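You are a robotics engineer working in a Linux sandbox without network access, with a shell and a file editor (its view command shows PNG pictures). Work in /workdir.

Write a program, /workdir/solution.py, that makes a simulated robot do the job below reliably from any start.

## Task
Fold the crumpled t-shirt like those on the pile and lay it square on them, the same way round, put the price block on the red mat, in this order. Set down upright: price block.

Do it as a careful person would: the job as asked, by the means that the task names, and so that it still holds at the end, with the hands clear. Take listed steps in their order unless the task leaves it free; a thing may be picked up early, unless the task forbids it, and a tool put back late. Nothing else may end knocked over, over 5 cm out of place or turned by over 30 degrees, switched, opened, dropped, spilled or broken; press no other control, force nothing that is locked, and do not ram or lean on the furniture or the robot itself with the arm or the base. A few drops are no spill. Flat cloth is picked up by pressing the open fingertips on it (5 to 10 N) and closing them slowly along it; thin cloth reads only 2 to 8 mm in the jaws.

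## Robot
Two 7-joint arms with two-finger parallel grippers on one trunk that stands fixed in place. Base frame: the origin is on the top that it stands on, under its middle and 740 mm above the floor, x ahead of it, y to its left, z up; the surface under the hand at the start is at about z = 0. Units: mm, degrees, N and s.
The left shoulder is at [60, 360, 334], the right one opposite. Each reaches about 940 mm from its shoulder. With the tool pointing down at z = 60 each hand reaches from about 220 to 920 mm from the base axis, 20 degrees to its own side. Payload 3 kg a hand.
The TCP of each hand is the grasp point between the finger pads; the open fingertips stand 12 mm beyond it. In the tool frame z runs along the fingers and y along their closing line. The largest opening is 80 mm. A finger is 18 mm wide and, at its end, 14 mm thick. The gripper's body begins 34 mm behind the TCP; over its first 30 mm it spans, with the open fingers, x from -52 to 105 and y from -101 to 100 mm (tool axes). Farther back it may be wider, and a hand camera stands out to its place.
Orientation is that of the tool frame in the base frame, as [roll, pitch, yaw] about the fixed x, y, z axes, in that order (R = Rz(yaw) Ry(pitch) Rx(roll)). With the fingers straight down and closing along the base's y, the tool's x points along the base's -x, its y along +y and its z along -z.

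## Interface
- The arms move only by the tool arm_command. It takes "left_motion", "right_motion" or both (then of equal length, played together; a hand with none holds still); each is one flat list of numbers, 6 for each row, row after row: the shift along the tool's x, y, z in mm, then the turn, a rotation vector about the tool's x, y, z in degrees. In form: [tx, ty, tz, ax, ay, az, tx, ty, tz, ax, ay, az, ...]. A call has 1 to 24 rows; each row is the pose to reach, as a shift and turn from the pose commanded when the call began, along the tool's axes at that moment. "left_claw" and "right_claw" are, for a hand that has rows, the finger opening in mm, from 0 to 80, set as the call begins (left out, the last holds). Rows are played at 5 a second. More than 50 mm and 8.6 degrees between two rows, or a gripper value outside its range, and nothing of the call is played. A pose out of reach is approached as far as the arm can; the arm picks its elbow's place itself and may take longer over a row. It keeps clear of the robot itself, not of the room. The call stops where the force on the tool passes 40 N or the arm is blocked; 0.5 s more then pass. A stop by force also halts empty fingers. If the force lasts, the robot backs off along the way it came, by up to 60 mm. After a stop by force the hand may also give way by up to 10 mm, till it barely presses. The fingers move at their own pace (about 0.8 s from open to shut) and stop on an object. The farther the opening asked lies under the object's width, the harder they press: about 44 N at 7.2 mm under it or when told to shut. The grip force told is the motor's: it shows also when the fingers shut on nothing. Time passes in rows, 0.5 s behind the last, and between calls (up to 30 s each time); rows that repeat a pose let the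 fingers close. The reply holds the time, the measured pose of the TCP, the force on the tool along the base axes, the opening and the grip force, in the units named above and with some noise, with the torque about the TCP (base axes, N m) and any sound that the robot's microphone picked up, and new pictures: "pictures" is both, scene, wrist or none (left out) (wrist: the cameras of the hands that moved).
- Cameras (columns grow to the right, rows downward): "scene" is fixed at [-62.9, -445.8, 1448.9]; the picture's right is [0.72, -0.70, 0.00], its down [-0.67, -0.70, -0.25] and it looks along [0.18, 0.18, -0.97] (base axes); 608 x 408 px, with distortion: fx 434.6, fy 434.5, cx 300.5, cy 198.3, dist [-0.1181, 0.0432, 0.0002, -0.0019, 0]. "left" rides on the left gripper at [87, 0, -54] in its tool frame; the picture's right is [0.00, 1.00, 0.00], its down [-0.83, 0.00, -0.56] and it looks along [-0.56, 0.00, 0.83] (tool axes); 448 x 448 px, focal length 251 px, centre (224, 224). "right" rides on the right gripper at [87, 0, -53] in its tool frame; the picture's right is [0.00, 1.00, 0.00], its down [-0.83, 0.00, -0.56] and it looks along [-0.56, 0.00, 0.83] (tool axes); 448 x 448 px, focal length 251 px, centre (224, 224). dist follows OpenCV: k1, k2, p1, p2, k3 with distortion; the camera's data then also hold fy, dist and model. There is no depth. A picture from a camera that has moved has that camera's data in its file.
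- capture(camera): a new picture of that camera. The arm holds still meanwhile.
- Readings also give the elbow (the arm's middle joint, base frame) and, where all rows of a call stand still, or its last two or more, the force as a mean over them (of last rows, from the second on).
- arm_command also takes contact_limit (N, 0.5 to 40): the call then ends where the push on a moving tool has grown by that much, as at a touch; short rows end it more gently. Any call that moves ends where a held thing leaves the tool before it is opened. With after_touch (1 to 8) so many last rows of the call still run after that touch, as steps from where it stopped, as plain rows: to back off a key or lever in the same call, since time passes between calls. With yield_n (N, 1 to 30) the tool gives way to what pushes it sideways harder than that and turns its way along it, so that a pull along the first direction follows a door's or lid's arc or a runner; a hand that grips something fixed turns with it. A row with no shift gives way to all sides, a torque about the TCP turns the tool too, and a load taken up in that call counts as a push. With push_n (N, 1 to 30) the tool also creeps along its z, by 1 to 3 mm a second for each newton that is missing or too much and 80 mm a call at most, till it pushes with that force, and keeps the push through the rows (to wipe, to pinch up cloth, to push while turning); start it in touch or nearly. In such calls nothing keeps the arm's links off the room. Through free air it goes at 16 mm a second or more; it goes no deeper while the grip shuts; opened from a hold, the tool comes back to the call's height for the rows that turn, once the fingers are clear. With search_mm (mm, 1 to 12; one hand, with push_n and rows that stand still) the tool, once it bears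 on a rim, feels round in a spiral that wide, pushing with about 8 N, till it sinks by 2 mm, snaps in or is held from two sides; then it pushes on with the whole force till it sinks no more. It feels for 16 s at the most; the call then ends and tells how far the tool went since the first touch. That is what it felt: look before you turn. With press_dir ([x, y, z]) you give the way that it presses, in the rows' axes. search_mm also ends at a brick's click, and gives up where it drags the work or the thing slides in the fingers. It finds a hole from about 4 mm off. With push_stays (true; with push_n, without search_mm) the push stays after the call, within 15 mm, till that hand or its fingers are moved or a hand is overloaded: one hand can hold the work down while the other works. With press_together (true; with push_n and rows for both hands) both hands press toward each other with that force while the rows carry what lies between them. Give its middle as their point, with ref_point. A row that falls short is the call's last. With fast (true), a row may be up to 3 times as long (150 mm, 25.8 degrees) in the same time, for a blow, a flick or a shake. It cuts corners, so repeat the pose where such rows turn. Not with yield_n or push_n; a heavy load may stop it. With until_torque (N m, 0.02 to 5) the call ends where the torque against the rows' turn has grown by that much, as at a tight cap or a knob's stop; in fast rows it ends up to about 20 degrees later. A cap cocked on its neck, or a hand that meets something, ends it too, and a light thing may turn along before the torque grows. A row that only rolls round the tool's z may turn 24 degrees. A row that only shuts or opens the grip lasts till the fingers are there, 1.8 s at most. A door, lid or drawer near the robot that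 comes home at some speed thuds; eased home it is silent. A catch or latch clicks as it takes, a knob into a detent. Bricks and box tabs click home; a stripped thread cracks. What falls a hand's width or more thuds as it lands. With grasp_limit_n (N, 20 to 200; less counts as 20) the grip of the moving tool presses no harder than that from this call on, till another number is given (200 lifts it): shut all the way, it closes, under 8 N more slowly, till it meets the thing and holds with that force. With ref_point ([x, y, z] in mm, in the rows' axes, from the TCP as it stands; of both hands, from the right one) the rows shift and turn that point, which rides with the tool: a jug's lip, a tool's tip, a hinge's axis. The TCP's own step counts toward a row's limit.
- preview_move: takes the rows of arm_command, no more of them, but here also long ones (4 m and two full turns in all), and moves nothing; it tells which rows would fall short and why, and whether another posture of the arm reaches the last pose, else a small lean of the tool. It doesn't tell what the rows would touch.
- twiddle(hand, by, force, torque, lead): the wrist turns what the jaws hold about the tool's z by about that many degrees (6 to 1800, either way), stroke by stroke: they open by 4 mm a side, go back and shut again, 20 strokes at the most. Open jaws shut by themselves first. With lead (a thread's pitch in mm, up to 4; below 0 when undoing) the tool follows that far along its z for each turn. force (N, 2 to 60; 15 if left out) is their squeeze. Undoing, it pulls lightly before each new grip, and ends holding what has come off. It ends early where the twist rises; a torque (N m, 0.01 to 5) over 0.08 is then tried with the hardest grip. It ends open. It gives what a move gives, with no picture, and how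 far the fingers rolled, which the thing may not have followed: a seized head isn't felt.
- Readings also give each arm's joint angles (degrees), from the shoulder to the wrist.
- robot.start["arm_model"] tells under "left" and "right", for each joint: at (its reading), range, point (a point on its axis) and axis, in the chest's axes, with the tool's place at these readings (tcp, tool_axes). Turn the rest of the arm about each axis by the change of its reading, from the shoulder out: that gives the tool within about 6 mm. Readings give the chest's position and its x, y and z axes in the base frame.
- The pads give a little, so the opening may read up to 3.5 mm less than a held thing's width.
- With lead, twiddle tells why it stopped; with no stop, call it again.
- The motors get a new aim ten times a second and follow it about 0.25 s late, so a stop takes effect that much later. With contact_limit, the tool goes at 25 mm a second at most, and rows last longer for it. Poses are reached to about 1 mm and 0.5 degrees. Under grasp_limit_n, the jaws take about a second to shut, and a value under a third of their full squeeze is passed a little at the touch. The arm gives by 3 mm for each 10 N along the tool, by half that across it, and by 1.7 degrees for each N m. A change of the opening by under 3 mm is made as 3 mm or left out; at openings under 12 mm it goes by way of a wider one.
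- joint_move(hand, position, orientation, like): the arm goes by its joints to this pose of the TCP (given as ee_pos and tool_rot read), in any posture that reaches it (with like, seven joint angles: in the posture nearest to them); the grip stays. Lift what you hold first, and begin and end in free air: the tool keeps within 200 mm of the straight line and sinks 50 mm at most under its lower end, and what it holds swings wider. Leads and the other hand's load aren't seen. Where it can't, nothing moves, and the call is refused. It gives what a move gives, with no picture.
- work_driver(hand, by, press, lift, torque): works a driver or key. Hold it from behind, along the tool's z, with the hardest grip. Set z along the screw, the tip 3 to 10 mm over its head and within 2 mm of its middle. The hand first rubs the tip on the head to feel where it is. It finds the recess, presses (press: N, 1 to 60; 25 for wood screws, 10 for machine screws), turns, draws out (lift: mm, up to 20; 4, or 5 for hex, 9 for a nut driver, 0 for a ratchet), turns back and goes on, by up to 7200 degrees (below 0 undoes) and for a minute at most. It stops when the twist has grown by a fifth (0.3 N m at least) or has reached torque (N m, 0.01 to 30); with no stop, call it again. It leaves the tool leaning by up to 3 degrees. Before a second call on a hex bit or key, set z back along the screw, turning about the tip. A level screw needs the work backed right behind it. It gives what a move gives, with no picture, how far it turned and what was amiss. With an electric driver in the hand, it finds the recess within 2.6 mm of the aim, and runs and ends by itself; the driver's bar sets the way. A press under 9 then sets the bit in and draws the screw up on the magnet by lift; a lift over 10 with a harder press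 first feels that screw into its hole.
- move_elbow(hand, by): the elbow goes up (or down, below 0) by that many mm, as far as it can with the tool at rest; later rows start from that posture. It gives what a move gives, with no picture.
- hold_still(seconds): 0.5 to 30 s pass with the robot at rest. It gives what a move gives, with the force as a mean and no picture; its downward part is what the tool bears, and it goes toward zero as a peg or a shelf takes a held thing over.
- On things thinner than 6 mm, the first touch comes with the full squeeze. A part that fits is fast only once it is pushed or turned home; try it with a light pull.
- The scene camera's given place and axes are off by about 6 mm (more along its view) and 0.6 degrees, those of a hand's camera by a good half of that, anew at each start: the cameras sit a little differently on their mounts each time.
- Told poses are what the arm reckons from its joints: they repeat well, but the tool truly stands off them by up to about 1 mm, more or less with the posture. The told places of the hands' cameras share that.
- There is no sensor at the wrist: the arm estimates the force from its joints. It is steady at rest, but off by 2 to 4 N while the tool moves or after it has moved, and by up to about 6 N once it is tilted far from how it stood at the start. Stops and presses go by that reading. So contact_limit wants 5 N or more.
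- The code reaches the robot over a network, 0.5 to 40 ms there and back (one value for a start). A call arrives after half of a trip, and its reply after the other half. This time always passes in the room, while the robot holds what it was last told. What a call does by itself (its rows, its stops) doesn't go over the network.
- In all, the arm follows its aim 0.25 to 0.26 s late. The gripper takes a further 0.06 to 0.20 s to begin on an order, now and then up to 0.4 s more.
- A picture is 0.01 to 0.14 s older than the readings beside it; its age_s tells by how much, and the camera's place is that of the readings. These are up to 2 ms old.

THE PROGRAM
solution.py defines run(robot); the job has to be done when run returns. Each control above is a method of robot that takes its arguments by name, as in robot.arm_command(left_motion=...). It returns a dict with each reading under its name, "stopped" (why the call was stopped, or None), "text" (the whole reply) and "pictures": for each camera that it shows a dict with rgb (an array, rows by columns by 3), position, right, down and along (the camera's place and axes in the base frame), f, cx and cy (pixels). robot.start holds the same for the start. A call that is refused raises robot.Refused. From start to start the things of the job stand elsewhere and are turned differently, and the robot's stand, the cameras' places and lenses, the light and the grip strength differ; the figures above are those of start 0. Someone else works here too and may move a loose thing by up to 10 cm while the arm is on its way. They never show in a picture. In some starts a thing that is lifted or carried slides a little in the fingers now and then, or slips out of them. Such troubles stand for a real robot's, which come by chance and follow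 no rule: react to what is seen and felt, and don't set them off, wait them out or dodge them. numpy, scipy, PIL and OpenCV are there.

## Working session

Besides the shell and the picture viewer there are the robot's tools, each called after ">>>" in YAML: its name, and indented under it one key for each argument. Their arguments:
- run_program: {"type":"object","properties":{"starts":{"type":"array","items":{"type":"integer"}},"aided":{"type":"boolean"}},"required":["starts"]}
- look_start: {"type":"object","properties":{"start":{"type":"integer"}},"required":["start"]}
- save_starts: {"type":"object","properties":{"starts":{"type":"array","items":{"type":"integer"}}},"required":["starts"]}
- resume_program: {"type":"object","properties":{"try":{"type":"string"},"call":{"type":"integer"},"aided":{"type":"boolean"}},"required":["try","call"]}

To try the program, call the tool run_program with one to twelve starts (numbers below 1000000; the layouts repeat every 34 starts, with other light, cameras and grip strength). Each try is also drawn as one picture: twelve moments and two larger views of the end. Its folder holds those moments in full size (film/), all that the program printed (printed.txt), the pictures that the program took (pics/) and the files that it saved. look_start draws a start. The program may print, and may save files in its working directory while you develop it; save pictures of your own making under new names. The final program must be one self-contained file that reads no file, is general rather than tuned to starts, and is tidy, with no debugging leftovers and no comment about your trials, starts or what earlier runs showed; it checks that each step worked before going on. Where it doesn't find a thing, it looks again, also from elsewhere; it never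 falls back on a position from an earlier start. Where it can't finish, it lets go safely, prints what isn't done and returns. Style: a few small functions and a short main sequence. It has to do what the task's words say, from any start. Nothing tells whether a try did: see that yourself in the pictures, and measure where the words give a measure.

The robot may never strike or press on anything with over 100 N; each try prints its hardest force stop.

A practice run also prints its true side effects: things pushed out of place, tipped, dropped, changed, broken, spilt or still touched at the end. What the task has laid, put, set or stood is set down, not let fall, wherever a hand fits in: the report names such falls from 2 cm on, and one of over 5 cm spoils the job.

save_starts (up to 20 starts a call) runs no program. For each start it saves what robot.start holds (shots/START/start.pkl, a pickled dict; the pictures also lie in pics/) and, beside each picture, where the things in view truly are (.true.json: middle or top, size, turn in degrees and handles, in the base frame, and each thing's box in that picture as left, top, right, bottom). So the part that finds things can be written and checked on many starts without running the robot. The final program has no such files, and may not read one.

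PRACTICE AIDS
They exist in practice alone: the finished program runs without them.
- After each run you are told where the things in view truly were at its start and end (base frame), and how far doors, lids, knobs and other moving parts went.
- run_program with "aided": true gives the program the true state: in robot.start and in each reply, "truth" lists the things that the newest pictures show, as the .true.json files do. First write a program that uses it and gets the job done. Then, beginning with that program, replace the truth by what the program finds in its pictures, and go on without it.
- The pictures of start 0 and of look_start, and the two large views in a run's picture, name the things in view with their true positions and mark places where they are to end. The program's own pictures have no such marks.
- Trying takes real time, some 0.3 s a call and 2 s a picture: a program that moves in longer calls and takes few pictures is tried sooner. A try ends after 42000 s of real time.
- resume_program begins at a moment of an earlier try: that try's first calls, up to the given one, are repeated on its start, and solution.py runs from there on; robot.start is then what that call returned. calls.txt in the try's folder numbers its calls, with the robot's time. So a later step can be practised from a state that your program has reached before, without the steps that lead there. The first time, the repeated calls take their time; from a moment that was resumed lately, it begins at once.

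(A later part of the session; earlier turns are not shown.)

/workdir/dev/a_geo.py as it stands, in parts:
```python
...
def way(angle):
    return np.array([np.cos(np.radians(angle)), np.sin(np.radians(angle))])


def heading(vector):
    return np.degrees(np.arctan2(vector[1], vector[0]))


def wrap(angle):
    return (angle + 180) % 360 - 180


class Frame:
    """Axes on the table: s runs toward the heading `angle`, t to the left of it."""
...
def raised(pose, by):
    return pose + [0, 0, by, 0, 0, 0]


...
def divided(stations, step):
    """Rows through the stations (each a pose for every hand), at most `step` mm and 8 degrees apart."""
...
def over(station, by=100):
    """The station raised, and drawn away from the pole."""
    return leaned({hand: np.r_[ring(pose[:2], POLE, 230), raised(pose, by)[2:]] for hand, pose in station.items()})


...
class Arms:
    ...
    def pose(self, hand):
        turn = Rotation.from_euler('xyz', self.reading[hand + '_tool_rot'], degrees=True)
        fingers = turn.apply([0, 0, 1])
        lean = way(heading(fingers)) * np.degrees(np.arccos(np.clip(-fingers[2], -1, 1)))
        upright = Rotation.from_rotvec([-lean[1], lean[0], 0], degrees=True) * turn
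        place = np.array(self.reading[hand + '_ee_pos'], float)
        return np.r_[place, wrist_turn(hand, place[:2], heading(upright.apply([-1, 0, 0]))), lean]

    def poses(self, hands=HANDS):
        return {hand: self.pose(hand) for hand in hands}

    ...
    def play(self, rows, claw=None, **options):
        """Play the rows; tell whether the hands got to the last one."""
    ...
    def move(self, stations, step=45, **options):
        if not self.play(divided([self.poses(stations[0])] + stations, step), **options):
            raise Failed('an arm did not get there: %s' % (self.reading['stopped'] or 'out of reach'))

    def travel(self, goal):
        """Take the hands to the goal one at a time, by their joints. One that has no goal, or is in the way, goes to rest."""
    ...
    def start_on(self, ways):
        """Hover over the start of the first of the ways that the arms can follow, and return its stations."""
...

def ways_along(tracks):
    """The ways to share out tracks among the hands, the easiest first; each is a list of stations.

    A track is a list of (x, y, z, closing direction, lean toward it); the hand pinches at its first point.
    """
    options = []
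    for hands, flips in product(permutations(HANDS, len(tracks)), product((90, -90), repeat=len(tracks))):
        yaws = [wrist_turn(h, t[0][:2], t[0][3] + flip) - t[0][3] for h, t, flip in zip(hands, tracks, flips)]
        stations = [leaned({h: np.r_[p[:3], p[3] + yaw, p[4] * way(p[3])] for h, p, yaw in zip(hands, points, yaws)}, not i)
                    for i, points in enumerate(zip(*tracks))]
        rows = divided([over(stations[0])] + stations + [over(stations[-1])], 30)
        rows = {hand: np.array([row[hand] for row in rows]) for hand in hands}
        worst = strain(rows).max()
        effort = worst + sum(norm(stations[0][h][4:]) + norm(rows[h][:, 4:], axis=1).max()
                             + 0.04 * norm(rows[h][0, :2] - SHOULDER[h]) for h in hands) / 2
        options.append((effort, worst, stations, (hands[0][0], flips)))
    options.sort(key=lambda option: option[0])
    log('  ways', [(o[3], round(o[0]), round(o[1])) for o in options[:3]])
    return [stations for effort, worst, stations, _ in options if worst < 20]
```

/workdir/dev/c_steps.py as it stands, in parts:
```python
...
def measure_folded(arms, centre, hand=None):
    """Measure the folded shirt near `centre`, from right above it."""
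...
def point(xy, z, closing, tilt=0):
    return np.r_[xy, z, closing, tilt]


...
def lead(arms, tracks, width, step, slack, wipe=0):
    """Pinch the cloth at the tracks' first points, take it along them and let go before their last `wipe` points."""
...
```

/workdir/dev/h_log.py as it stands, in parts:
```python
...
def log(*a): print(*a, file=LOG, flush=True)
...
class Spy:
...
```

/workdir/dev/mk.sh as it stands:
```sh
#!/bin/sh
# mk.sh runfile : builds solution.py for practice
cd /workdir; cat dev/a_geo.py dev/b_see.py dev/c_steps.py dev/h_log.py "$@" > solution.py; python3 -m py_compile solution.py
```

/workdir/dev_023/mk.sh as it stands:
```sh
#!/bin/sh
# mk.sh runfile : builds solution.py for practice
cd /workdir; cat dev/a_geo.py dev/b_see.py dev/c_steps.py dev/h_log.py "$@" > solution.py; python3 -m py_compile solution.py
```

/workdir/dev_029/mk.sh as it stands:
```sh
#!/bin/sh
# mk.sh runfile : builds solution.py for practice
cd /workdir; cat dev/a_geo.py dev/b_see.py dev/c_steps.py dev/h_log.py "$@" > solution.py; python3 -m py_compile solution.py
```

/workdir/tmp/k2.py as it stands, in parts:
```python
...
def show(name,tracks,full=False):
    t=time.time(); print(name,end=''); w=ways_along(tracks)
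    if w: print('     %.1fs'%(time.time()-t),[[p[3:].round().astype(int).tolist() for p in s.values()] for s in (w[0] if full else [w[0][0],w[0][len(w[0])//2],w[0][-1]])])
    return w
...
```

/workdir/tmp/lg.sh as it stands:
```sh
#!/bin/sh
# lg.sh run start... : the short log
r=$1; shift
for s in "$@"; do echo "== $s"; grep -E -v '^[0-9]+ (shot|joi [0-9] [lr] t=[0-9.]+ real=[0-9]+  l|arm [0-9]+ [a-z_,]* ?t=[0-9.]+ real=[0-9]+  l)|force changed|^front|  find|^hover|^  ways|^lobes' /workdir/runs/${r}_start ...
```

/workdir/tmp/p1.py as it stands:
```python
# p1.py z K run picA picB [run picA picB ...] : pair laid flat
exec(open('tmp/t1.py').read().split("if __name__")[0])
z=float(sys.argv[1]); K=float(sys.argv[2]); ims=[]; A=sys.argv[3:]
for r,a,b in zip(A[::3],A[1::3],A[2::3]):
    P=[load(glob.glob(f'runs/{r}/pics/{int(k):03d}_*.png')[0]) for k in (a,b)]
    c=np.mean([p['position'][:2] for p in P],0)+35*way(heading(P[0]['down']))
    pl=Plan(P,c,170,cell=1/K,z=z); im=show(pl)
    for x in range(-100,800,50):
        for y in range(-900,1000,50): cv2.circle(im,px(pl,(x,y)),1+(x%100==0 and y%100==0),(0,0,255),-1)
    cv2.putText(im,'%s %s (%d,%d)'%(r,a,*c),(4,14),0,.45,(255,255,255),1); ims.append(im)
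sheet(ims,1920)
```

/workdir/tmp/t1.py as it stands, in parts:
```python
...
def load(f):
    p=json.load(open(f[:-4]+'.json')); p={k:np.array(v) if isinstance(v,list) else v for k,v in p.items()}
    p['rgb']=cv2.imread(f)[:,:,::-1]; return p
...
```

```bash
cd /workdir; python3 - <<'E'
import cv2,numpy as np
ims=[]
for r in ('016','017','018','020','021','022','023','024','025','026','027'):
    im=cv2.imread(f'runs/{r}_start14/film.png'); 
    im=im[600:1000,640:1280]; im=cv2.resize(im,(480,300)); cv2.putText(im,r,(5,20),0,.7,(255,255,255),2); ims.append(im)
ims.append(ims[0]*0)
cv2.imwrite('tmp/v.jpg',np.vstack([np.hstack(ims[i:i+4]) for i in range(0,12,4)]))
E
sed -n '/^def stack/,/^def check_stack/p' runs/022_start14/solution.py | head -40
```

```text
def stack(arms, packet, pile):
    """Lift the folded shirt by one side and lay it face up on the pile, the other side first."""
    shoulder = SHOULDER[nearer(pile.origin)]
    far = -np.sign(pile.of(shoulder)[1])
    face = 1 if packet.face_up else -1
    side, grip = far * face, packet.width / 2 - 36
    up = [point(packet.at(0, side * t), z, packet.angle - 90 * side, tilt)
          for t, z, tilt in ((grip + 30, 22, 8), (grip, 50, 12), (25, 110, 25), (-20, 160, 35), (-30, 250, 35))]
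    ends = [up[-1][:2] - shoulder, pile.at(0, -40 * far) - shoulder]
    round_by = heading(ends[1]) - heading(ends[0])
    closing = up[-1][3] + round_by + wrap(pile.angle - packet.angle - round_by)
    down = [point(pile.at(0, far * t), pile.top + z, closing, 35 * face)
            for t, z in ((-40, 205), (-38, 150), (-10, 115), (30, 70), (grip + 12, 28), (grip + 40, 28))]
    flight = [np.r_[shoulder + np.interp(k, (0, 1), norm(ends, axis=1)) * way(heading(ends[0]) + k * round_by),
                    up[-1][2:] + k * (down[0] - up[-1])[2:]] for k in (0.2, 0.4, 0.6, 0.8)]
    lead(arms, [up + flight + down], 60, 35, release_to=30, wipe=1)


# ---------------------------------------------------------------- harness
import time, pickle, json
LOG = open('log.txt', 'w')
def log(*a): print(*a, file=LOG, flush=True)
class Spy:
    def __init__(s, robot):
        s.r = robot; s.start = robot.start; s.Refused = robot.Refused; s.t0 = time.time(); s.n = 0; s.truth = {}
        s.note(robot.start)
        if 'left_ee_pos' not in s.start: s.start = s.hold_still(seconds=0.5)
    def note(s, rep):
        for t in rep.get('truth') or []:
            s.truth[t['name'] + (str(int(t['centre'][2] > 20)) if 'folded' in t['name'] else '')] = t
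    def __getattr__(s, name):
        def call(**kw):
            rep = getattr(s.r, name)(**kw); s.n += 1; s.note(rep)
            if name == 'preview_move':
                if 'short' in rep['text']: log(s.n, 'preview', rep['text'][:200].replace('\n', ' | '))
            elif name == 'capture':
                t = [t for t in rep.get('truth') or [] if t['name'] == 'yellow t-shirt']
                log(s.n, 'shot', kw['camera'], [(np.array(k['own_corners']).astype(int).tolist(), k['neck'], k['lies_open'], k['top_z']) for k in t])
            else:
                rows = max([len(v) // 6 for k, v in kw.items() if 'motion' in k] + [0])
```

View /workdir/tmp/v.jpg

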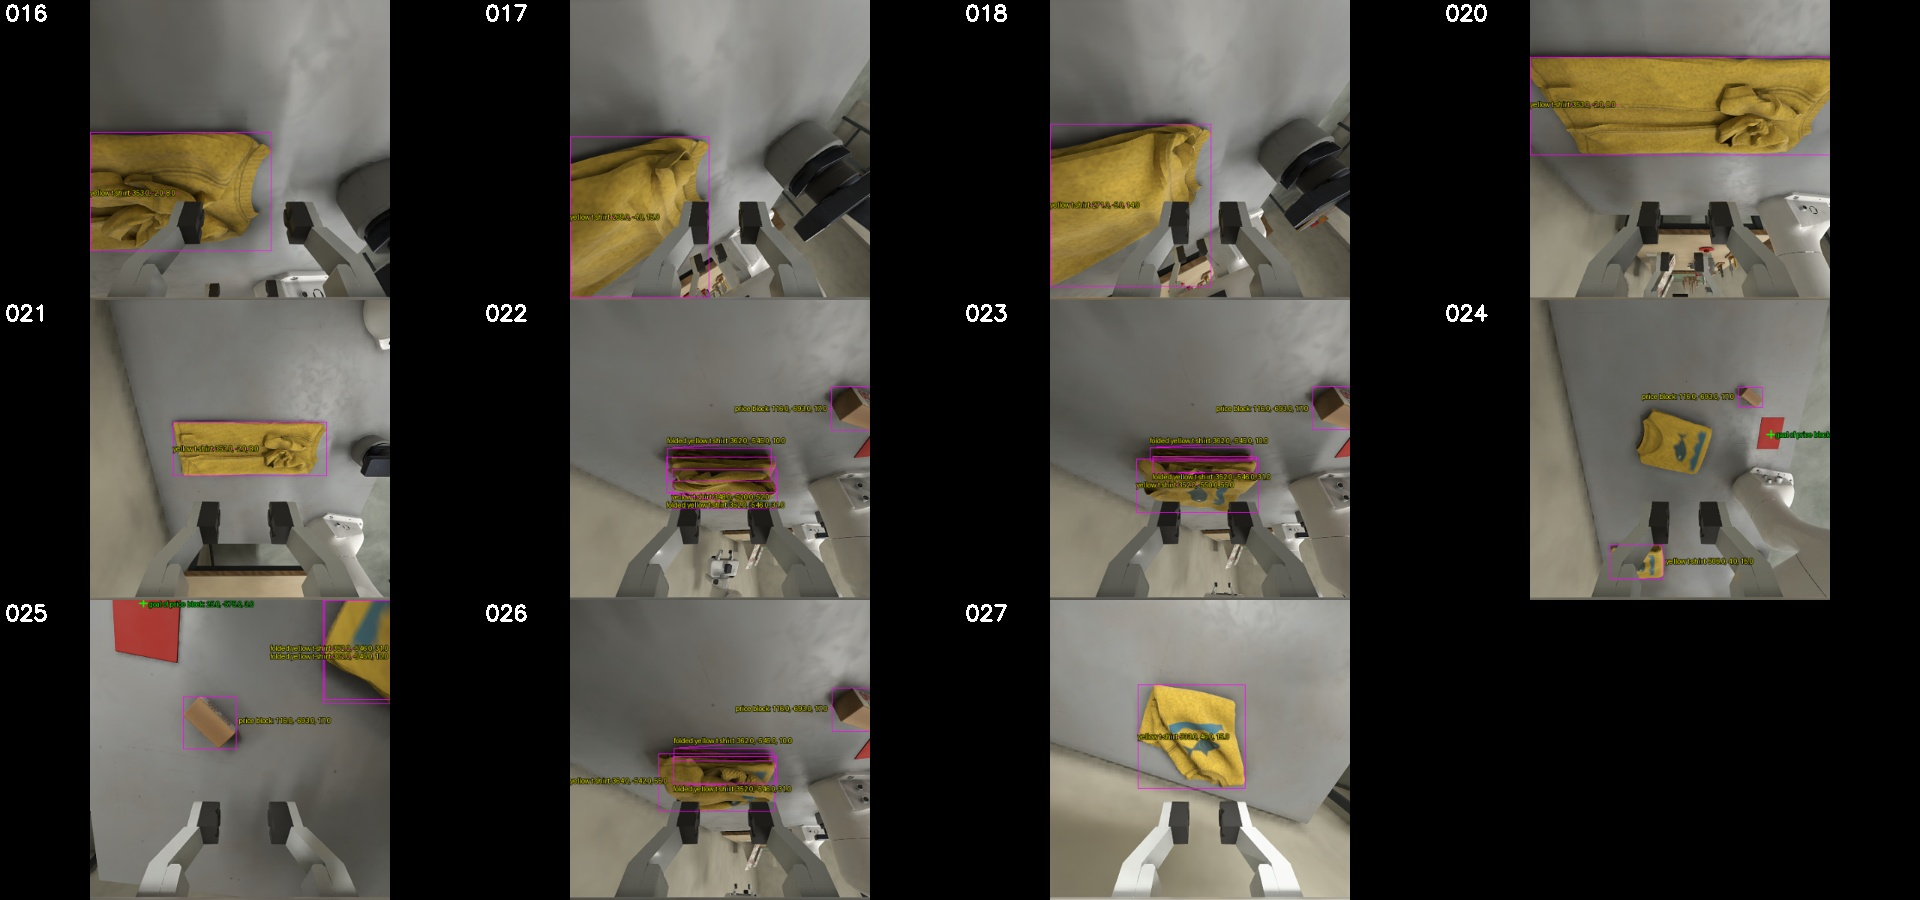

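View /workdir/runs/022_start14/film.png

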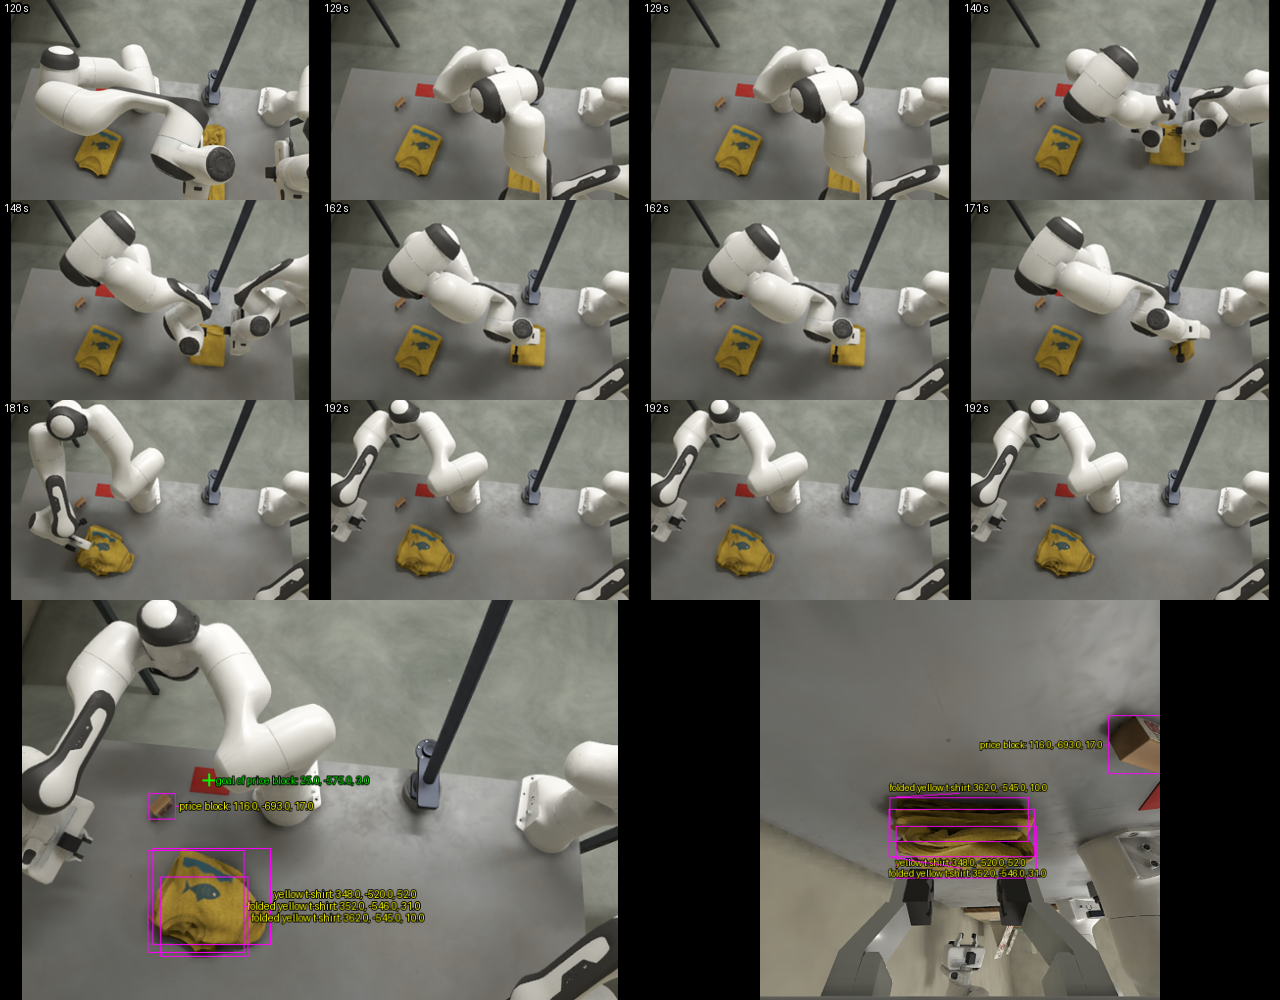

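```bash
cd /workdir; ls shots | wc -l; ls shots/1 shots/1/pics; python3 - <<'E'
import json,glob,pickle
for s in range(34):
    T={}
    for f in glob.glob(f'shots/{s}/pics/*.true.json'):
        d=json.load(open(f))
        for t in (d if isinstance(d,list) else d.get('things',[])):
            T[t['name']]=t
    if s==1: print({k:{a:b for a,b in v.items() if a!='box'} for k,v in T.items()})
E
ls tmp/*.py tmp/*.json tmp/*.pkl 2>/dev/null; cat tmp/l1.py | head -30
```

```text
34
shots/1:
pics
start.pkl

shots/1/pics:
000_left.json
000_left.png
000_left.true.json
000_right.json
000_right.png
000_right.true.json
000_scene.json
000_scene.png
000_scene.true.json
{'yellow t-shirt': {'name': 'yellow t-shirt', 'centre': [180.0, -62.0, 28.0], 'corners': [[96.0, 23.0, 13.0], [156.0, -172.0, 11.0], [293.0, -119.0, 7.0], [193.0, 37.0, 38.0]], 'top_z': 73.0, 'own_corners': [[119.0, -39.0, 2.0], [141.0, -129.0, 2.0], [169.0, -158.0, 1.0], [143.0, 23.0, 1.0]], 'lies_open': 0.2, 'neck': [278.0, -90.0, 2.0]}, 'price block': {'name': 'price block', 'centre': [25.0, -738.0, 17.0], 'size': [60.0, 30.0, 34.0], 'yaw': -172.0, 'tilt': 0, 'foot_top_z': [0.0, 34.0]}, 'red mat': {'name': 'red mat', 'top': [25.0, -575.0, 3.0], 'size': [110.0, 75.0], 'yaw': -90.0}}
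tmp/c1.py
tmp/k1.py
tmp/k2.py
tmp/k3.py
tmp/k4.py
tmp/k5.py
tmp/l1.py
tmp/l2.py
tmp/looks.py
tmp/m2.py
tmp/mont.py
tmp/p1.py
tmp/pin.py
tmp/rect.py
tmp/rv.py
tmp/s0.py
tmp/s1.py
tmp/s2.py
tmp/s3.py
tmp/t1.py
tmp/t2.py
tmp/t3.py
tmp/w1.py
tmp/w2.py
tmp/wall.py
import json,glob,pickle,numpy as np
for n in range(34):
    T={}
    for f in glob.glob(f'shots/{n}/pics/*.true.json'):
        for t in json.load(open(f))['things']:
            k=t['name']+(str(int(t['centre'][2])) if 'folded' in t['name'] else ''); T[k]=t
    s=pickle.load(open(f'shots/{n}/start.pkl','rb'))
    o=[f'{n:2d}']
    t=T.get('yellow t-shirt')
    if t: d=np.array(t['neck'][:2])-t['centre'][:2]; o.append(f"heap {t['centre'][0]:4.0f},{t['centre'][1]:4.0f} tab{np.degrees(np.arctan2(d[1],d[0])):4.0f}")
    else: o.append(' '*22)
    t=T.get('folded yellow t-shirt31') or T.get('folded yellow t-shirt32')
    o.append(f"pile {t['centre'][0]:4.0f},{t['centre'][1]:4.0f} col{(t['yaw']+90+180)%360-180:4.0f}" if t else ' '*22)
    t=T.get('price block'); o.append(f"blk {t['centre'][0]:4.0f},{t['centre'][1]:4.0f} {t['yaw']:4.0f}" if t else ' '*18)
    t=T.get('red mat'); o.append(f"mat {t['top'][0]:4.0f},{t['top'][1]:4.0f} {t['yaw']:4.0f}" if t else ' '*18)
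    o.append('L%s R%s'%tuple(np.round(s[h+'_ee_pos']).astype(int) for h in('left','right')))
    print(' | '.join(o))
```

```bash
cd /workdir; cat > tmp/lay.py <<'E'
import json,glob,pickle,numpy as np,re
LAY={}
for n in range(34):
    T={}
    for f in glob.glob(f'shots/{n}/pics/*.true.json'):
        for t in json.load(open(f))['things']:
            k=t['name']+(str(int(t['centre'][2])) if 'folded' in t['name'] else ''); T[k]=t
    L={}
    t=T.get('folded yellow t-shirt31') or T.get('folded yellow t-shirt32')
    if t: L['pile']=(*t['centre'][:2],(t['yaw']+90+180)%360-180)
    t=T.get('price block')
    if t: L['block']=(*t['centre'][:2],t['yaw'])
    t=T.get('red mat')
    if t: L['mat']=(*t['top'][:2],t['yaw'])
    t=T.get('yellow t-shirt')
    if t: L['heap']=tuple(t['centre'][:2])
    for f in sorted(glob.glob(f'runs/0[23][0-9]_start{n}/log.txt')):
        s=open(f).read(); m=re.search(r'folded \[ *(-?\d+)\. +(-?\d+)\.\] (-?[\d.]+)',s); b=re.search(r'site (\d+).*\[\[(-?\d+)\.0, (-?\d+)',s)
        if m and b:
            L.setdefault('pile',tuple(map(float,m.groups()))); L.setdefault('block',(float(b.group(2)),float(b.group(3)),0)); L['front']=int(b.group(1))
    L['kind']='C' if n in (9,10,12,23,25) else 'B' if n in (2,5,7,17,20,21,24,27,28,31,32,33) else 'A'
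    L.setdefault('front',{'A':680,'C':520,'B':{21:520,33:520,27:419,20:373}.get(n,470)}[L['kind']])
    LAY[n]=L
if __name__=='__main__':
    for n,L in sorted(LAY.items(),key=lambda x:x[1]['kind']): print(n,L['kind'],L['front'],*['%s %s'%(k,tuple(int(x) for x in L[k])) if k in L else '-' for k in ('pile','block','mat','heap')])
E
python3 tmp/lay.py
```

```text
0 A 679 pile (298, -498, 2) block (71, -716, -60) mat (25, -575, -90) heap (201, -65)
1 A 677 pile (287, -502, 33) block (25, -738, -172) mat (25, -575, -90) heap (180, -62)
3 A 679 pile (314, -512, -18) block (132, -719, -151) mat (25, -575, -90) heap (166, -113)
4 A 679 pile (250, -614, 22) block (10, -755, 105) mat (25, -575, -90) heap (188, -71)
6 A 680 pile (248, -493, 5) block (93, -698, -29) mat (25, -575, -90) heap (210, -62)
8 A 680 pile (279, -558, 20) block (-21, -793, -71) mat (25, -575, -90) heap (238, -102)
11 A 680 - block (44, -687, 74) mat (25, -575, -90) heap (213, -135)
13 A 675 pile (331, -551, 29) block (45, -767, 48) mat (25, -575, -90) heap (249, -111)
14 A 683 pile (352, -546, -16) block (116, -693, 145) mat (25, -575, -90) heap (204, -81)
15 A 680 pile (274, -512, 13) block (-17, -713, -150) mat (25, -575, -90) heap (206, -46)
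16 A 680 pile (235, -560, -2) block (74, -712, -175) mat (25, -575, -90) heap (181, -131)
18 A 681 pile (199, -587, -32) block (-10, -831, -147) mat (25, -575, -90) heap (228, -106)
19 A 677 pile (349, -563, -19) block (144, -635, 40) mat (25, -575, -90) heap (235, -67)
22 A 679 pile (275, -487, -33) block (24, -717, -107) mat (25, -575, -90) heap (247, -140)
26 A 680 - block (78, -752, -153) mat (25, -575, -90) heap (209, -124)
29 A 680 pile (283, -537, 21) block (65, -742, 76) mat (25, -575, -90) heap (221, -32)
30 A 680 pile (276, -559, 8) block (139, -735, 119) mat (25, -575, -90) heap (211, -80)
2 B 471 pile (61, 572, 167) block (382, 768, 27) mat (375, 575, 90) heap (143, 95)
5 B 469 pile (158, 601, -157) block (390, 743, -70) mat (375, 575, 90) heap (196, 23)
7 B 471 pile (145, 568, 162) block (374, 684, -89) mat (375, 575, 90) heap (161, 88)
17 B 470 pile (177, 593, 148) block (326, 787, 147) mat (375, 575, 90) heap (266, 122)
20 B 373 pile (43, 563, 172) block (273, 655, 165) mat (275, 525, 90) heap (121, 106)
21 B 520 pile (185, 596, -174) block (392, 667, -30) mat (425, 525, 90) heap (286, -9)
24 B 469 pile (148, 555, 178) block (386, 724, 60) mat (375, 575, 90) heap (170, 127)
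27 B 419 pile (127, 640, -169) block (345, 818, -127) mat (325, 575, 90) heap (168, 60)
28 B 470 pile (170, 565, 156) block (407, 815, 102) mat (375, 575, 90) heap (185, 102)
31 B 470 pile (68, 590, -167) block (352, 732, -16) mat (375, 575, 90) heap (182, 112)
32 B 469 pile (186, 603, -158) block (401, 729, 59) mat (375, 575, 90) heap (263, 155)
33 B 519 pile (204, 548, -159) block (331, 747, 28) mat (425, 525, 90) heap (303, 66)
9 C 517 pile (227, 90, 157) block (453, 296, 5) mat (425, 125, 90) heap (288, -385)
10 C 520 - block (416, 347, -55) mat (425, 225, 90) heap (282, -309)
12 C 521 pile (273, 151, 173) block (436, 358, -60) mat (425, 225, 90) heap (315, -203)
23 C 520 - block (456, 343, 89) mat (425, 225, 90) heap (302, -274)
25 C 520 - block (368, 365, -135) mat (425, 225, 90) heap (299, -268)
```

```bash
cd /workdir; grep -n 'site' runs/031_start1/log.txt | cut -c1-200; sed -n 105,112p runs/031_start1/calls.txt | cut -c1-120; sed -n '126,160p' runs/031_start1/log.txt | cut -c1-170; cat tmp/rv.py | head -30
```

```text
16:site 677.0 [181. -60.] [595.   0.] 180.0 [[29.0, -738.0]] {'left': [2.5, 2.7, 0.9], 'right': [0.8, -0.7, -1.3]}
105 200.2 s capture
106 203.3 s joint_move
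107 203.3 s capture
108 204.3 s joint_move
109 204.3 s capture
110 207.7 s joint_move
111 207.7 s preview_move
112 209.2 s arm_command
folded [513.  -4.] 0.0 228x198 top 24
tow -90 (-50, [], 24, 66) -61
  ways [(('r', (-90,)), 28, 0), (('l', (90,)), 101, 74), (('l', (-90,)), 101, 74)]
110 joi 0 r t=207.7 real=1551  l(330 640 480) F2 o79.9 j-37,0,134,-11 r(514 -97 122) F3 o79.9 j15,9,135,10
112 arm 5  t=209.2 real=1560  l(330 640 480) F2 o79.9 j-37,0,134,-11 r(513 -97 22) F3 o60.1 j30,8,132,10
113 arm 5 push_n t=210.8 real=1583  l(330 640 480) F2 o79.9 j-37,0,134,-11 r(513 -96 19) F6 o60.1 j31,8,132,10
114 arm 5  t=212.3 real=1607  l(330 640 480) F2 o79.9 j-37,0,134,-11 r(515 -67 21) F11 o7.6 j32,8,129,9
115 arm 24  t=217.6 real=1706  l(330 640 480) F1 o79.9 j-37,0,134,-11 r(311 -512 98) F2 o6.6 j-6,-43,165,0
116 arm 6  t=219.3 real=1739  l(330 640 480) F0 o79.9 j-37,0,134,-11 r(334 -572 62) F25 o6.3 j10,-33,162,33
117 arm 7  t=223.0 real=1815  l(330 640 480) F1 o79.9 j-37,0,135,-11 r(342 -584 79) F1 o30.4 j6,-44,162,19
118 arm 5  t=225.3 real=1836  l(330 640 480) F0 o79.9 j-37,0,135,-11 r(345 -587 165) F2 o79.9 j-18,-48,161,-25
119 joi 0 r t=228.3 real=1840  l(330 640 480) F0 o79.9 j-37,0,135,-11 r(282 -554 330) F1 o79.9 j-35,-1,150,0
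120 shot right [([[382, -439, 50], [386, -516, 54], [351, -590, 51], [300, -433, 51]], [415.0, -472.0, 32.0], 0.29, 77.0)]
121 joi 0 r t=229.5 real=1842  l(330 640 480) F1 o79.9 j-37,0,135,-11 r(340 -498 330) F3 o79.9 j-32,-3,148,3
122 shot right [([[382, -439, 50], [386, -516, 54], [351, -590, 51], [300, -433, 51]], [415.0, -472.0, 32.0], 0.29, 77.0)]
folded [ 304. -505.] 26.1 251x219 top 62
123 joi 0 r t=234.2 real=1848  l(330 640 480) F0 o79.9 j-37,0,135,-11 r(330 -640 480) F2 o79.9 j-37,0,135,-11
124 shot left [([[382, -439, 50], [386, -516, 54], [351, -590, 51], [300, -433, 51]], [415.0, -472.0, 32.0], 0.29, 77.0)]
125 shot right [([[382, -439, 50], [386, -516, 54], [351, -590, 51], [300, -433, 51]], [415.0, -472.0, 32.0], 0.29, 77.0)]
126 joi 0 l t=236.9 real=1853  l(330 230 450) F1 o79.9 j-45,1,140,-6 r(330 -640 480) F2 o79.9 j-37,0,135,-11
127 joi 0 r t=239.6 real=1856  l(330 230 450) F2 o79.9 j-45,1,140,-6 r(330 -230 450) F3 o79.9 j-45,1,140,-6
128 shot left [([[382, -439, 50], [386, -516, 54], [351, -590, 51], [300, -433, 51]], [415.0, -472.0, 32.0], 0.29, 77.0)]
129 shot right [([[382, -439, 50], [386, -516, 54], [351, -590, 51], [300, -433, 51]], [415.0, -472.0, 32.0], 0.29, 77.0)]
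130 joi 0 l t=242.6 real=1861  l(330 640 480) F1 o79.9 j-37,0,134,-11 r(330 -230 450) F3 o79.9 j-44,1,140,-6
131 joi 0 r t=246.7 real=1866  l(330 640 480) F1 o79.9 j-37,0,134,-11 r(37 -613 240) F2 o79.9 j-36,-2,165,-2
132 shot right [([[382, -439, 50], [386, -516, 54], [351, -590, 51], [300, -433, 51]], [415.0, -472.0, 32.0], 0.29, 77.0)]
  find (110, 75, 3) [  38. -579.] [('[  24. -574.] 90.0', 109, 74)]
133 joi 0 r t=248.3 real=1869  l(330 640 480) F1 o79.9 j-37,0,134,-11 r(29 -772 240) F3 o79.9 j-6,-4,138,-1
134 shot right [([[382, -439, 50], [386, -516, 54], [351, -590, 51], [300, -433, 51]], [415.0, -472.0, 32.0], 0.29, 77.0)]
  find (60, 30, 34) [  29. -738.] [('[  24. -739.] 8.5', 60, 30)]
block ways [(26, (2, 30, 180, -14)), (27, (0, 30, 180, -14)), (28, (2, 38, 180, 0))]
135 joi 0 r t=251.3 real=1874  l(330 640 480) F1 o79.9 j-37,0,134,-11 r(-15 -745 194) F2 o79.9 j-5,-15,146,29
137 arm 3  t=252.4 real=1875  l(330 640 480) F1 o79.9 j-37,0,134,-11 r(-15 -744 94) F1 o79.9 j11,-20,145,42
138 shot right [([[382, -439, 50], [386, -516, 54], [351, -590, 51], [300, -433, 51]], [415.0, -472.0, 32.0], 0.29, 77.0)]
hover [1. 1.]
import sys; sys.path.insert(0,'tmp')
from rect import *
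def load(f):
    p=json.load(open(f[:-4]+'.json')); p={k:np.array(v) if isinstance(v,list) else v for k,v in p.items()}
    p['rgb']=cv2.imread(f); return p
if __name__=='__main__':
    x0,x1,y0,y1,res,z=map(float,sys.argv[1].split(','))
    rows=[[]];w=0
    for f in sys.argv[2:]:
        im=rect(load(f),x0,x1,y0,y1,res,z)
        for x in range(int(np.ceil(x0/100))*100,int(x1),100): cv2.line(im,(0,int((x1-x)/res)),(8,int((x1-x)/res)),(0,0,255),1); cv2.putText(im,str(x),(10,int((x1-x)/res)+4),0,.35,(0,0,255))
        for y in range(int(np.ceil(y0/100))*100,int(y1),100): cv2.line(im,(int((y1-y)/res),len(im)-8),(int((y1-y)/res),len(im)),(0,0,255),1); cv2.putText(im,str(y),(int((y1-y)/res)-8,len(im)-10),0,.35,(0,0,255))
        cv2.putText(im,f.replace('runs/','').replace('pics/','')[:-4][-30:],(40,14),0,.5,(255,255,255),1)
        if w+im.shape[1]>1900: rows.append([]);w=0
        rows[-1].append(im);w+=im.shape[1]
    rows=[np.hstack(r) for r in rows];W=max(r.shape[1] for r in rows)
    cv2.imwrite('tmp/v.jpg',np.vstack([np.pad(r,((0,0),(0,W-r.shape[1]),(0,0))) for r in rows]),[1,90])
```

```bash
cd /workdir; python3 - <<'E'
s=open('dev/a_geo.py').read()
s=s.replace('''def ways_along(tracks):''','''def ways_along(tracks, level=1):''').replace('''for h, p, yaw in zip(hands, points, yaws)}, not i)''','''for h, p, yaw in zip(hands, points, yaws)}, i < level)''')
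open('dev/a_geo.py','w').write(s)
E
cat > dev/r7lib.py <<'E'
def slide(arms, packet, frames, closing=0, force=8):
    track = [point(f.origin, packet.top + 6, f.angle + closing) for f in frames]
    stations = arms.start_on(ways_along([track], len(track)))
    arms.move([{h: raised(p, 20) for h, p in stations[0].items()}, stations[0]], 30, claw=80)
    arms.play(stations[:1] * 7, push_n=force)
    rows = divided(stations, 20)
    for first in range(0, len(rows), 24):
        z = arms.pose(*stations[0])[2]
        arms.play([{h: np.r_[p[:2], z, p[3:]] for h, p in row.items()} for row in rows[first:first + 24]], push_n=force)
    arms.move([over(arms.poses(stations[0]), 80)], 30)


def draw_up(arms, packet, pile, lift=80):
    pull = heading(pile.origin - packet.origin) - packet.angle
    out, half = way(pull), np.array([packet.length, packet.width]) / 2
    inner, rim = (((half - by) / abs(out)).min() for by in (36, 0))
    width, far = min(rim - inner + 24, 80), norm(pile.origin - packet.origin)
    def at(gone, z, beyond=0, tilt=0):
        k = gone / far
        frame = Frame(packet.origin + k * (pile.origin - packet.origin), packet.angle + k * wrap(pile.angle - packet.angle))
        return point(frame.at(*(inner + beyond) * out), z, frame.angle + pull + 180, tilt)
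    log('draw', round(wrap(pull)), round(far), round(inner), round(width))
    track = [at(0, 22, width / 2, 8), at(0, 40), at(25, pile.top + lift - 10), at(far - 100, pile.top + lift), at(far - 30, pile.top + 62),
             at(far, pile.top + 50), at(far, pile.top + 27, 18), at(far, pile.top + 30, 40)]
    lead(arms, [track], width, 30, slack=18, wipe=1)


def trial(robot, place, pile, pull, far, turn, **kw):
    robot = Spy(robot); arms = Arms(robot)
    pile = Frame(pile[:2], pile[2] + turn); pile.top = 30
    packet = Frame(place[:2], place[2]); packet.top = 24
    stage = Frame(pile.origin - far * way(pull), packet.angle + wrap(pile.angle - packet.angle))
    slide(arms, packet, [packet, stage])
    log('stage', show(stage))
    packet = measure_folded(arms, stage.origin)
    draw_up(arms, packet, pile, **kw)
    measure_folded(arms, pile.origin)
    arms.travel({})
E
cat > dev/r7.py <<'E'
MOUNTS = {'left': [2.5, 2.7, 0.9], 'right': [0.8, -0.7, -1.3]}
def run(robot):
    trial(robot, (513, -4, 0), (287, -501, 33.7), 213.7, 270, 0)
E
sh dev/mk.sh dev/r7lib.py dev/r7.py
```

```text
(no output)
```

>>> resume_program:
  try: "031_start1"
  call: 109
  aided: true

```text
start 1: the program crashed; ended at 228 s after 13 calls; force stops 1, the hardest at 40 N; side effects: none; picture: runs/032_start1/film.png
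truly, at the start (base frame, mm): yellow t-shirt middle [180.0, -62.0, 28.0], its own corners (two of the hem, then the upper outer ends) [[119.0, -39.0, 2.0], [141.0, -129.0, 2.0], [169.0, -158.0, 1.0], [143.0, 23.0, 1.0]], the middle of its top edge [278.0, -90.0, 2.0], 20% lying open; price block middle [25.0, -738.0, 17.0], turned -172.0 degrees; red mat top [25.0, -575.0, 3.0], turned -90.0 degrees
truly, at the end (base frame, mm): yellow t-shirt middle [495.0, -343.0, 13.0], its own corners (two of the hem, then the upper outer ends) [[543.0, -259.0, 10.0], [578.0, -332.0, 10.0], [554.0, -404.0, 18.0], [464.0, -282.0, 9.0]], the middle of its top edge [591.0, -274.0, 2.0], 30% lying open; price block middle [25.0, -738.0, 17.0], turned -172.0 degrees; folded yellow t-shirt middle [293.0, -495.0, 10.0], turned -58.0 degrees; folded yellow t-shirt middle [288.0, -501.0, 31.0], turned -56.0 degrees
Traceback (most recent call last):
  File "solution.py", line 975, in run
    trial(robot, (513, -4, 0), (287, -501, 33.7), 213.7, 270, 0)
    ~~~~~^^^^^^^^^^^^^^^^^^^^^^^^^^^^^^^^^^^^^^^^^^^^^^^^^^^^^^^
  File "solution.py", line 970, in trial
    draw_up(arms, packet, pile, **kw)
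    ~~~~~~~^^^^^^^^^^^^^^^^^^^^^^^^^^
  File "solution.py", line 959, in draw_up
    lead(arms, [track], width, 30, slack=18, wipe=1)
    ~~~~^^^^^^^^^^^^^^^^^^^^^^^^^^^^^^^^^^^^^^^^^^^^
  File "solution.py", line 561, in lead
    pinch(arms, stations[0], width, way(tracks[0][0][3]) * width / 2)
    ~~~~~^^^^^^^^^^^^^^^^^^^^^^^^^^^^^^^^^^^^^^^^^^^^^^^^^^^^^^^^^^^^
  File "solution.py", line 533, in pinch
    arms.move([leaned({h: raised(pose, 35) for h, pose in station.items()}), {h: raised(pose, 8) for h, pose in station.items()},
    ~~~~~~~~~^^^^^^^^^^^^^^^^^^^^^^^^^^^^^^^^^^^^^^^^^^^^^^^^^^^^^^^^^^^^^^^^^^^^^^^^^^^^^^^^^^^^^^^^^^^^^^^^^^^^^^^^^^^^^^^^^^^^
  File "solution.py", line 222, in move
    raise Failed('an arm did not get there: %s' % (self.reading['stopped'] or 'out of reach'))
<run_path>.Failed: an arm did not get there: stopped in row 5 (right hand): the force on the tool passed its limit at 40 N (the readings are from after the stop); the commanded pose is now the measured one
```

```bash
cd /workdir; cut -c1-200 runs/032_start1/log.txt; ls runs/032_start1/pics; python3 tmp/p1.py 15 2 031_start1 $(ls runs/031_start1/pics | grep png | tail -14 | head -2 | cut -c1-3) ; ls runs/031_start1/pics | grep png | tail -14 | tr '\n' ' '
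```

```text
  ways [(('r', (90,)), 12, 0), (('r', (-90,)), 73, 22), (('l', (-90,)), 96, 74)]
1 joi 0 r t=206.8 real=4  l(330 640 480) F2 o79.9 j-37,0,134,-11 r(512 -4 130) F2 o79.9 j21,1,121,-1
3 arm 4  t=208.1 real=9  l(330 640 480) F1 o79.9 j-37,0,134,-11 r(514 -3 30) F4 o79.9 j34,1,119,-2
4 arm 7 push_n t=210.0 real=29  l(330 640 480) F2 o79.9 j-37,0,134,-11 r(513 -5 22) F3 o79.9 j35,1,119,-2
5 arm 18 push_n t=214.1 real=90  l(330 640 480) F2 o79.9 j-37,0,134,-11 r(512 -350 18) F9 o79.9 j25,7,143,-17
6 arm 3  t=215.2 real=103  l(330 640 480) F1 o79.9 j-37,0,134,-11 r(511 -351 96) F2 o79.9 j11,15,146,-9
stage [ 512. -351.] 33.7
7 joi 0 r t=218.9 real=109  l(330 640 480) F1 o79.9 j-37,0,134,-11 r(532 -399 330) F1 o79.9 j-3,6,120,3
8 shot right [([[543, -259, 10], [578, -332, 10], [554, -404, 18], [464, -282, 9]], [591.0, -274.0, 2.0], 0.3, 36.0)]
9 joi 0 r t=220.7 real=112  l(330 640 480) F1 o79.9 j-37,0,134,-11 r(555 -324 330) F3 o79.9 j0,10,116,5
10 shot right [([[543, -259, 10], [578, -332, 10], [554, -404, 18], [464, -282, 9]], [591.0, -274.0, 2.0], 0.3, 36.0)]
folded [ 504. -339.] 33.2 229x200 top 24
draw -176 271 79 60
  ways [(('r', (90,)), 25, 2), (('r', (-90,)), 25, 2), (('l', (90,)), 108, 74)]
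11 joi 0 r t=226.9 real=121  l(330 640 480) F1 o79.9 j-37,0,134,-11 r(417 -404 122) F3 o79.9 j-5,-9,166,21
13 arm 5  t=228.4 real=126 STOP row 5 (right hand): force passed its limit at 40 N (the readings are f l(330 640 480) F1 o79.9 j-37,0,134,-11 r(417 -405 37) F3 o60.1 j16,5,156,70
136_right.json
136_right.png
146_right.json
146_right.png
148_right.json
148_right.png
129_right.png 131_right.png 133_right.png 135_right.png 148_right.png 150_right.png 153_left.png 154_right.png 157_left.png 158_right.png 162_right.png 164_right.png 168_right.png 177_right.png 
```

```bash
cd /workdir; python3 tmp/p1.py 15 2 031_start1 133 135 032_start1 146 148; tail -8 runs/032_start1/calls.txt
```

```text
115 215.2 s arm_command
116 218.9 s joint_move
117 218.9 s capture
118 220.7 s joint_move
119 220.8 s capture
120 226.9 s joint_move
121 226.9 s preview_move
122 228.4 s arm_command
```

View /workdir/tmp/v.jpg

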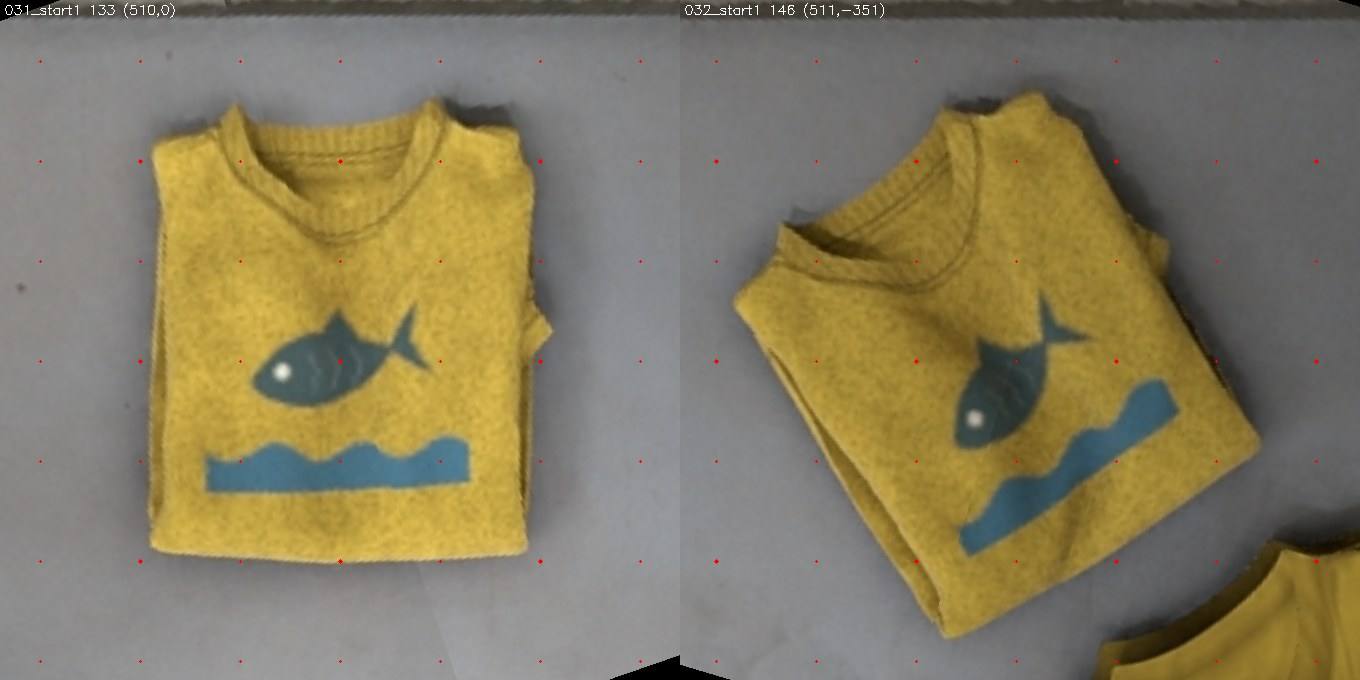

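```bash
cd /workdir; python3 -c "
import cv2
im=cv2.imread('runs/032_start1/film.png'); cv2.imwrite('tmp/v.jpg',im[600:])"
```

```text
(no output)
```

View /workdir/tmp/v.jpg

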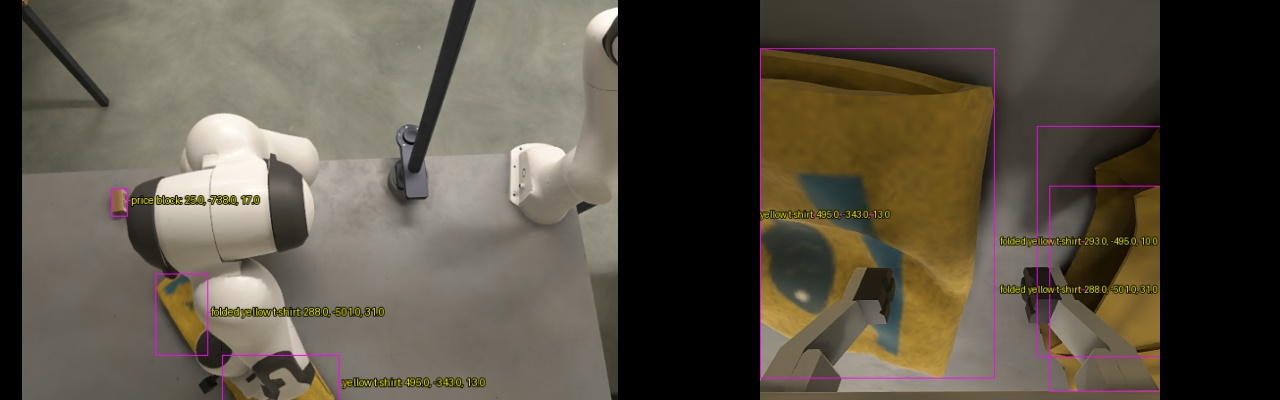

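```bash
cd /workdir; sed -i 's/for by in (36, 0))/for by in (30, 0))/; s/rim - inner + 24/rim - inner + 16/' dev/r7lib.py; sed -i 's/213.7, 270, 0/-116.3, 330, 0/' dev/r7.py; sh dev/mk.sh dev/r7lib.py dev/r7.py; cat > tmp/last.sh <<'E'
#!/bin/sh
# last.sh run n : the last n pairs laid flat
r=$1; set -- $(ls runs/$r/pics | grep png | cut -c1-3 | tail -$(($2*2))); A=""
while [ $# -gt 1 ]; do A="$A $r $1 $2"; shift; shift; done
python3 tmp/p1.py ${Z:-40} ${K:-1.4} $A
E
```

```text
(no output)
```

>>> resume_program:
  try: "031_start1"
  call: 109
  aided: true

```text
start 1: the program ran to its end; ended at 247 s after 23 calls; force stops 0; side effects: none; picture: runs/033_start1/film.png
truly, at the start (base frame, mm): yellow t-shirt middle [180.0, -62.0, 28.0], its own corners (two of the hem, then the upper outer ends) [[119.0, -39.0, 2.0], [141.0, -129.0, 2.0], [169.0, -158.0, 1.0], [143.0, 23.0, 1.0]], the middle of its top edge [278.0, -90.0, 2.0], 20% lying open; price block middle [25.0, -738.0, 17.0], turned -172.0 degrees; red mat top [25.0, -575.0, 3.0], turned -90.0 degrees
truly, at the end (base frame, mm): yellow t-shirt middle [259.0, -515.0, 52.0], its own corners (two of the hem, then the upper outer ends) [[295.0, -419.0, 51.0], [340.0, -489.0, 51.0], [330.0, -569.0, 55.0], [220.0, -452.0, 50.0]], the middle of its top edge [348.0, -440.0, 43.0], 30% lying open; price block middle [25.0, -738.0, 17.0], turned -172.0 degrees; red mat top [25.0, -575.0, 3.0], turned -90.0 degrees
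```

```bash
cd /workdir; sh tmp/lg.sh 033 1; sh tmp/last.sh 033_start1 2
```

```text
== 1
stage [ 433. -205.] 33.7
folded [ 431. -196.] 32.0 230x199 top 24
draw -147 337 101 52
folded [ 276. -501.] 37.3 247x205 top 62
```

View /workdir/tmp/v.jpg

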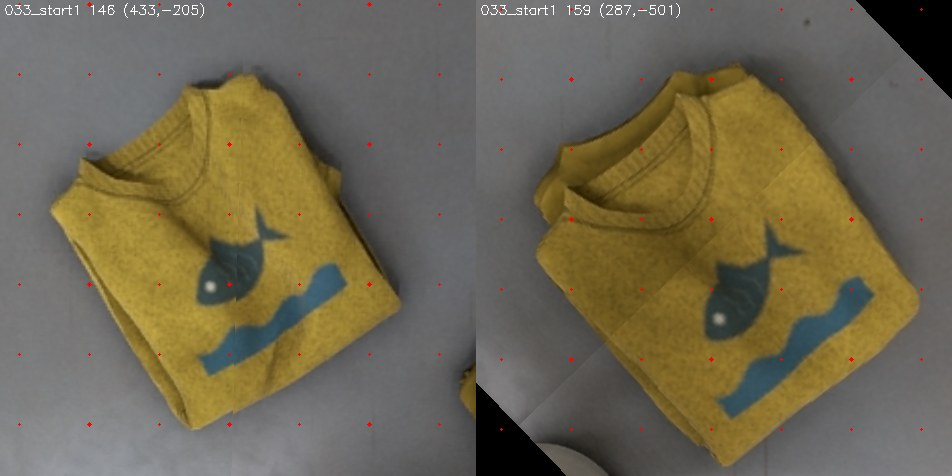

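```bash
cd /workdir; cut -c1-160 runs/033_start1/log.txt | sed 's/l(330 640 480)[^r]*//' | tail -16; sed -i 's/-116.3, 330, 0/-116.3, 330, 180/' dev/r7.py; sh dev/mk.sh dev/r7lib.py dev/r7.py
```

```text
folded [ 431. -196.] 32.0 230x199 top 24
draw -147 337 101 52
  ways [(('r', (-90,)), 32, 11), (('r', (90,)), 34, 11), (('l', (90,)), 101, 74)]
11 joi 0 r t=222.3 real=89  r(376 -310 122) F2 o79.9 j-9,-8,166,15
13 arm 5  t=223.9 real=96  r(378 -310 22) F2 o52.1 j16,5,158,74
14 arm 5 push_n t=225.4 real=112  r(376 -310 19) F5 o52.1 j17,5,158,73
15 arm 5  t=227.4 real=141  r(387 -288 19) F8 o8.2 j17,5,157,71
16 arm 19  t=231.9 real=206  r(242 -614 59) F29 o7.6 j-12,-120,163,-39
17 arm 7  t=235.6 real=265  r(230 -626 80) F2 o33.0 j-7,-92,167,-26
18 arm 5  t=238.0 real=273  r(231 -630 165) F1 o79.9 j-31,-59,164,-40
19 joi 0 r t=241.1 real=277  r(282 -553 330) F3 o79.9 j-35,-1,150,0
20 shot right [([[295, -419, 51], [340, -489, 51], [330, -569, 55], [220, -452, 50]], [348.0, -440.0, 43.0], 0.3, 75.0)]
21 joi 0 r t=242.3 real=279  r(340 -497 330) F1 o79.9 j-32,-3,148,3
22 shot right [([[295, -419, 51], [340, -489, 51], [330, -569, 55], [220, -452, 50]], [348.0, -440.0, 43.0], 0.3, 75.0)]
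folded [ 276. -501.] 37.3 247x205 top 62
23 joi 0 r t=247.1 real=286  r(330 -640 480) F1 o79.9 j-37,0,135,-11
```

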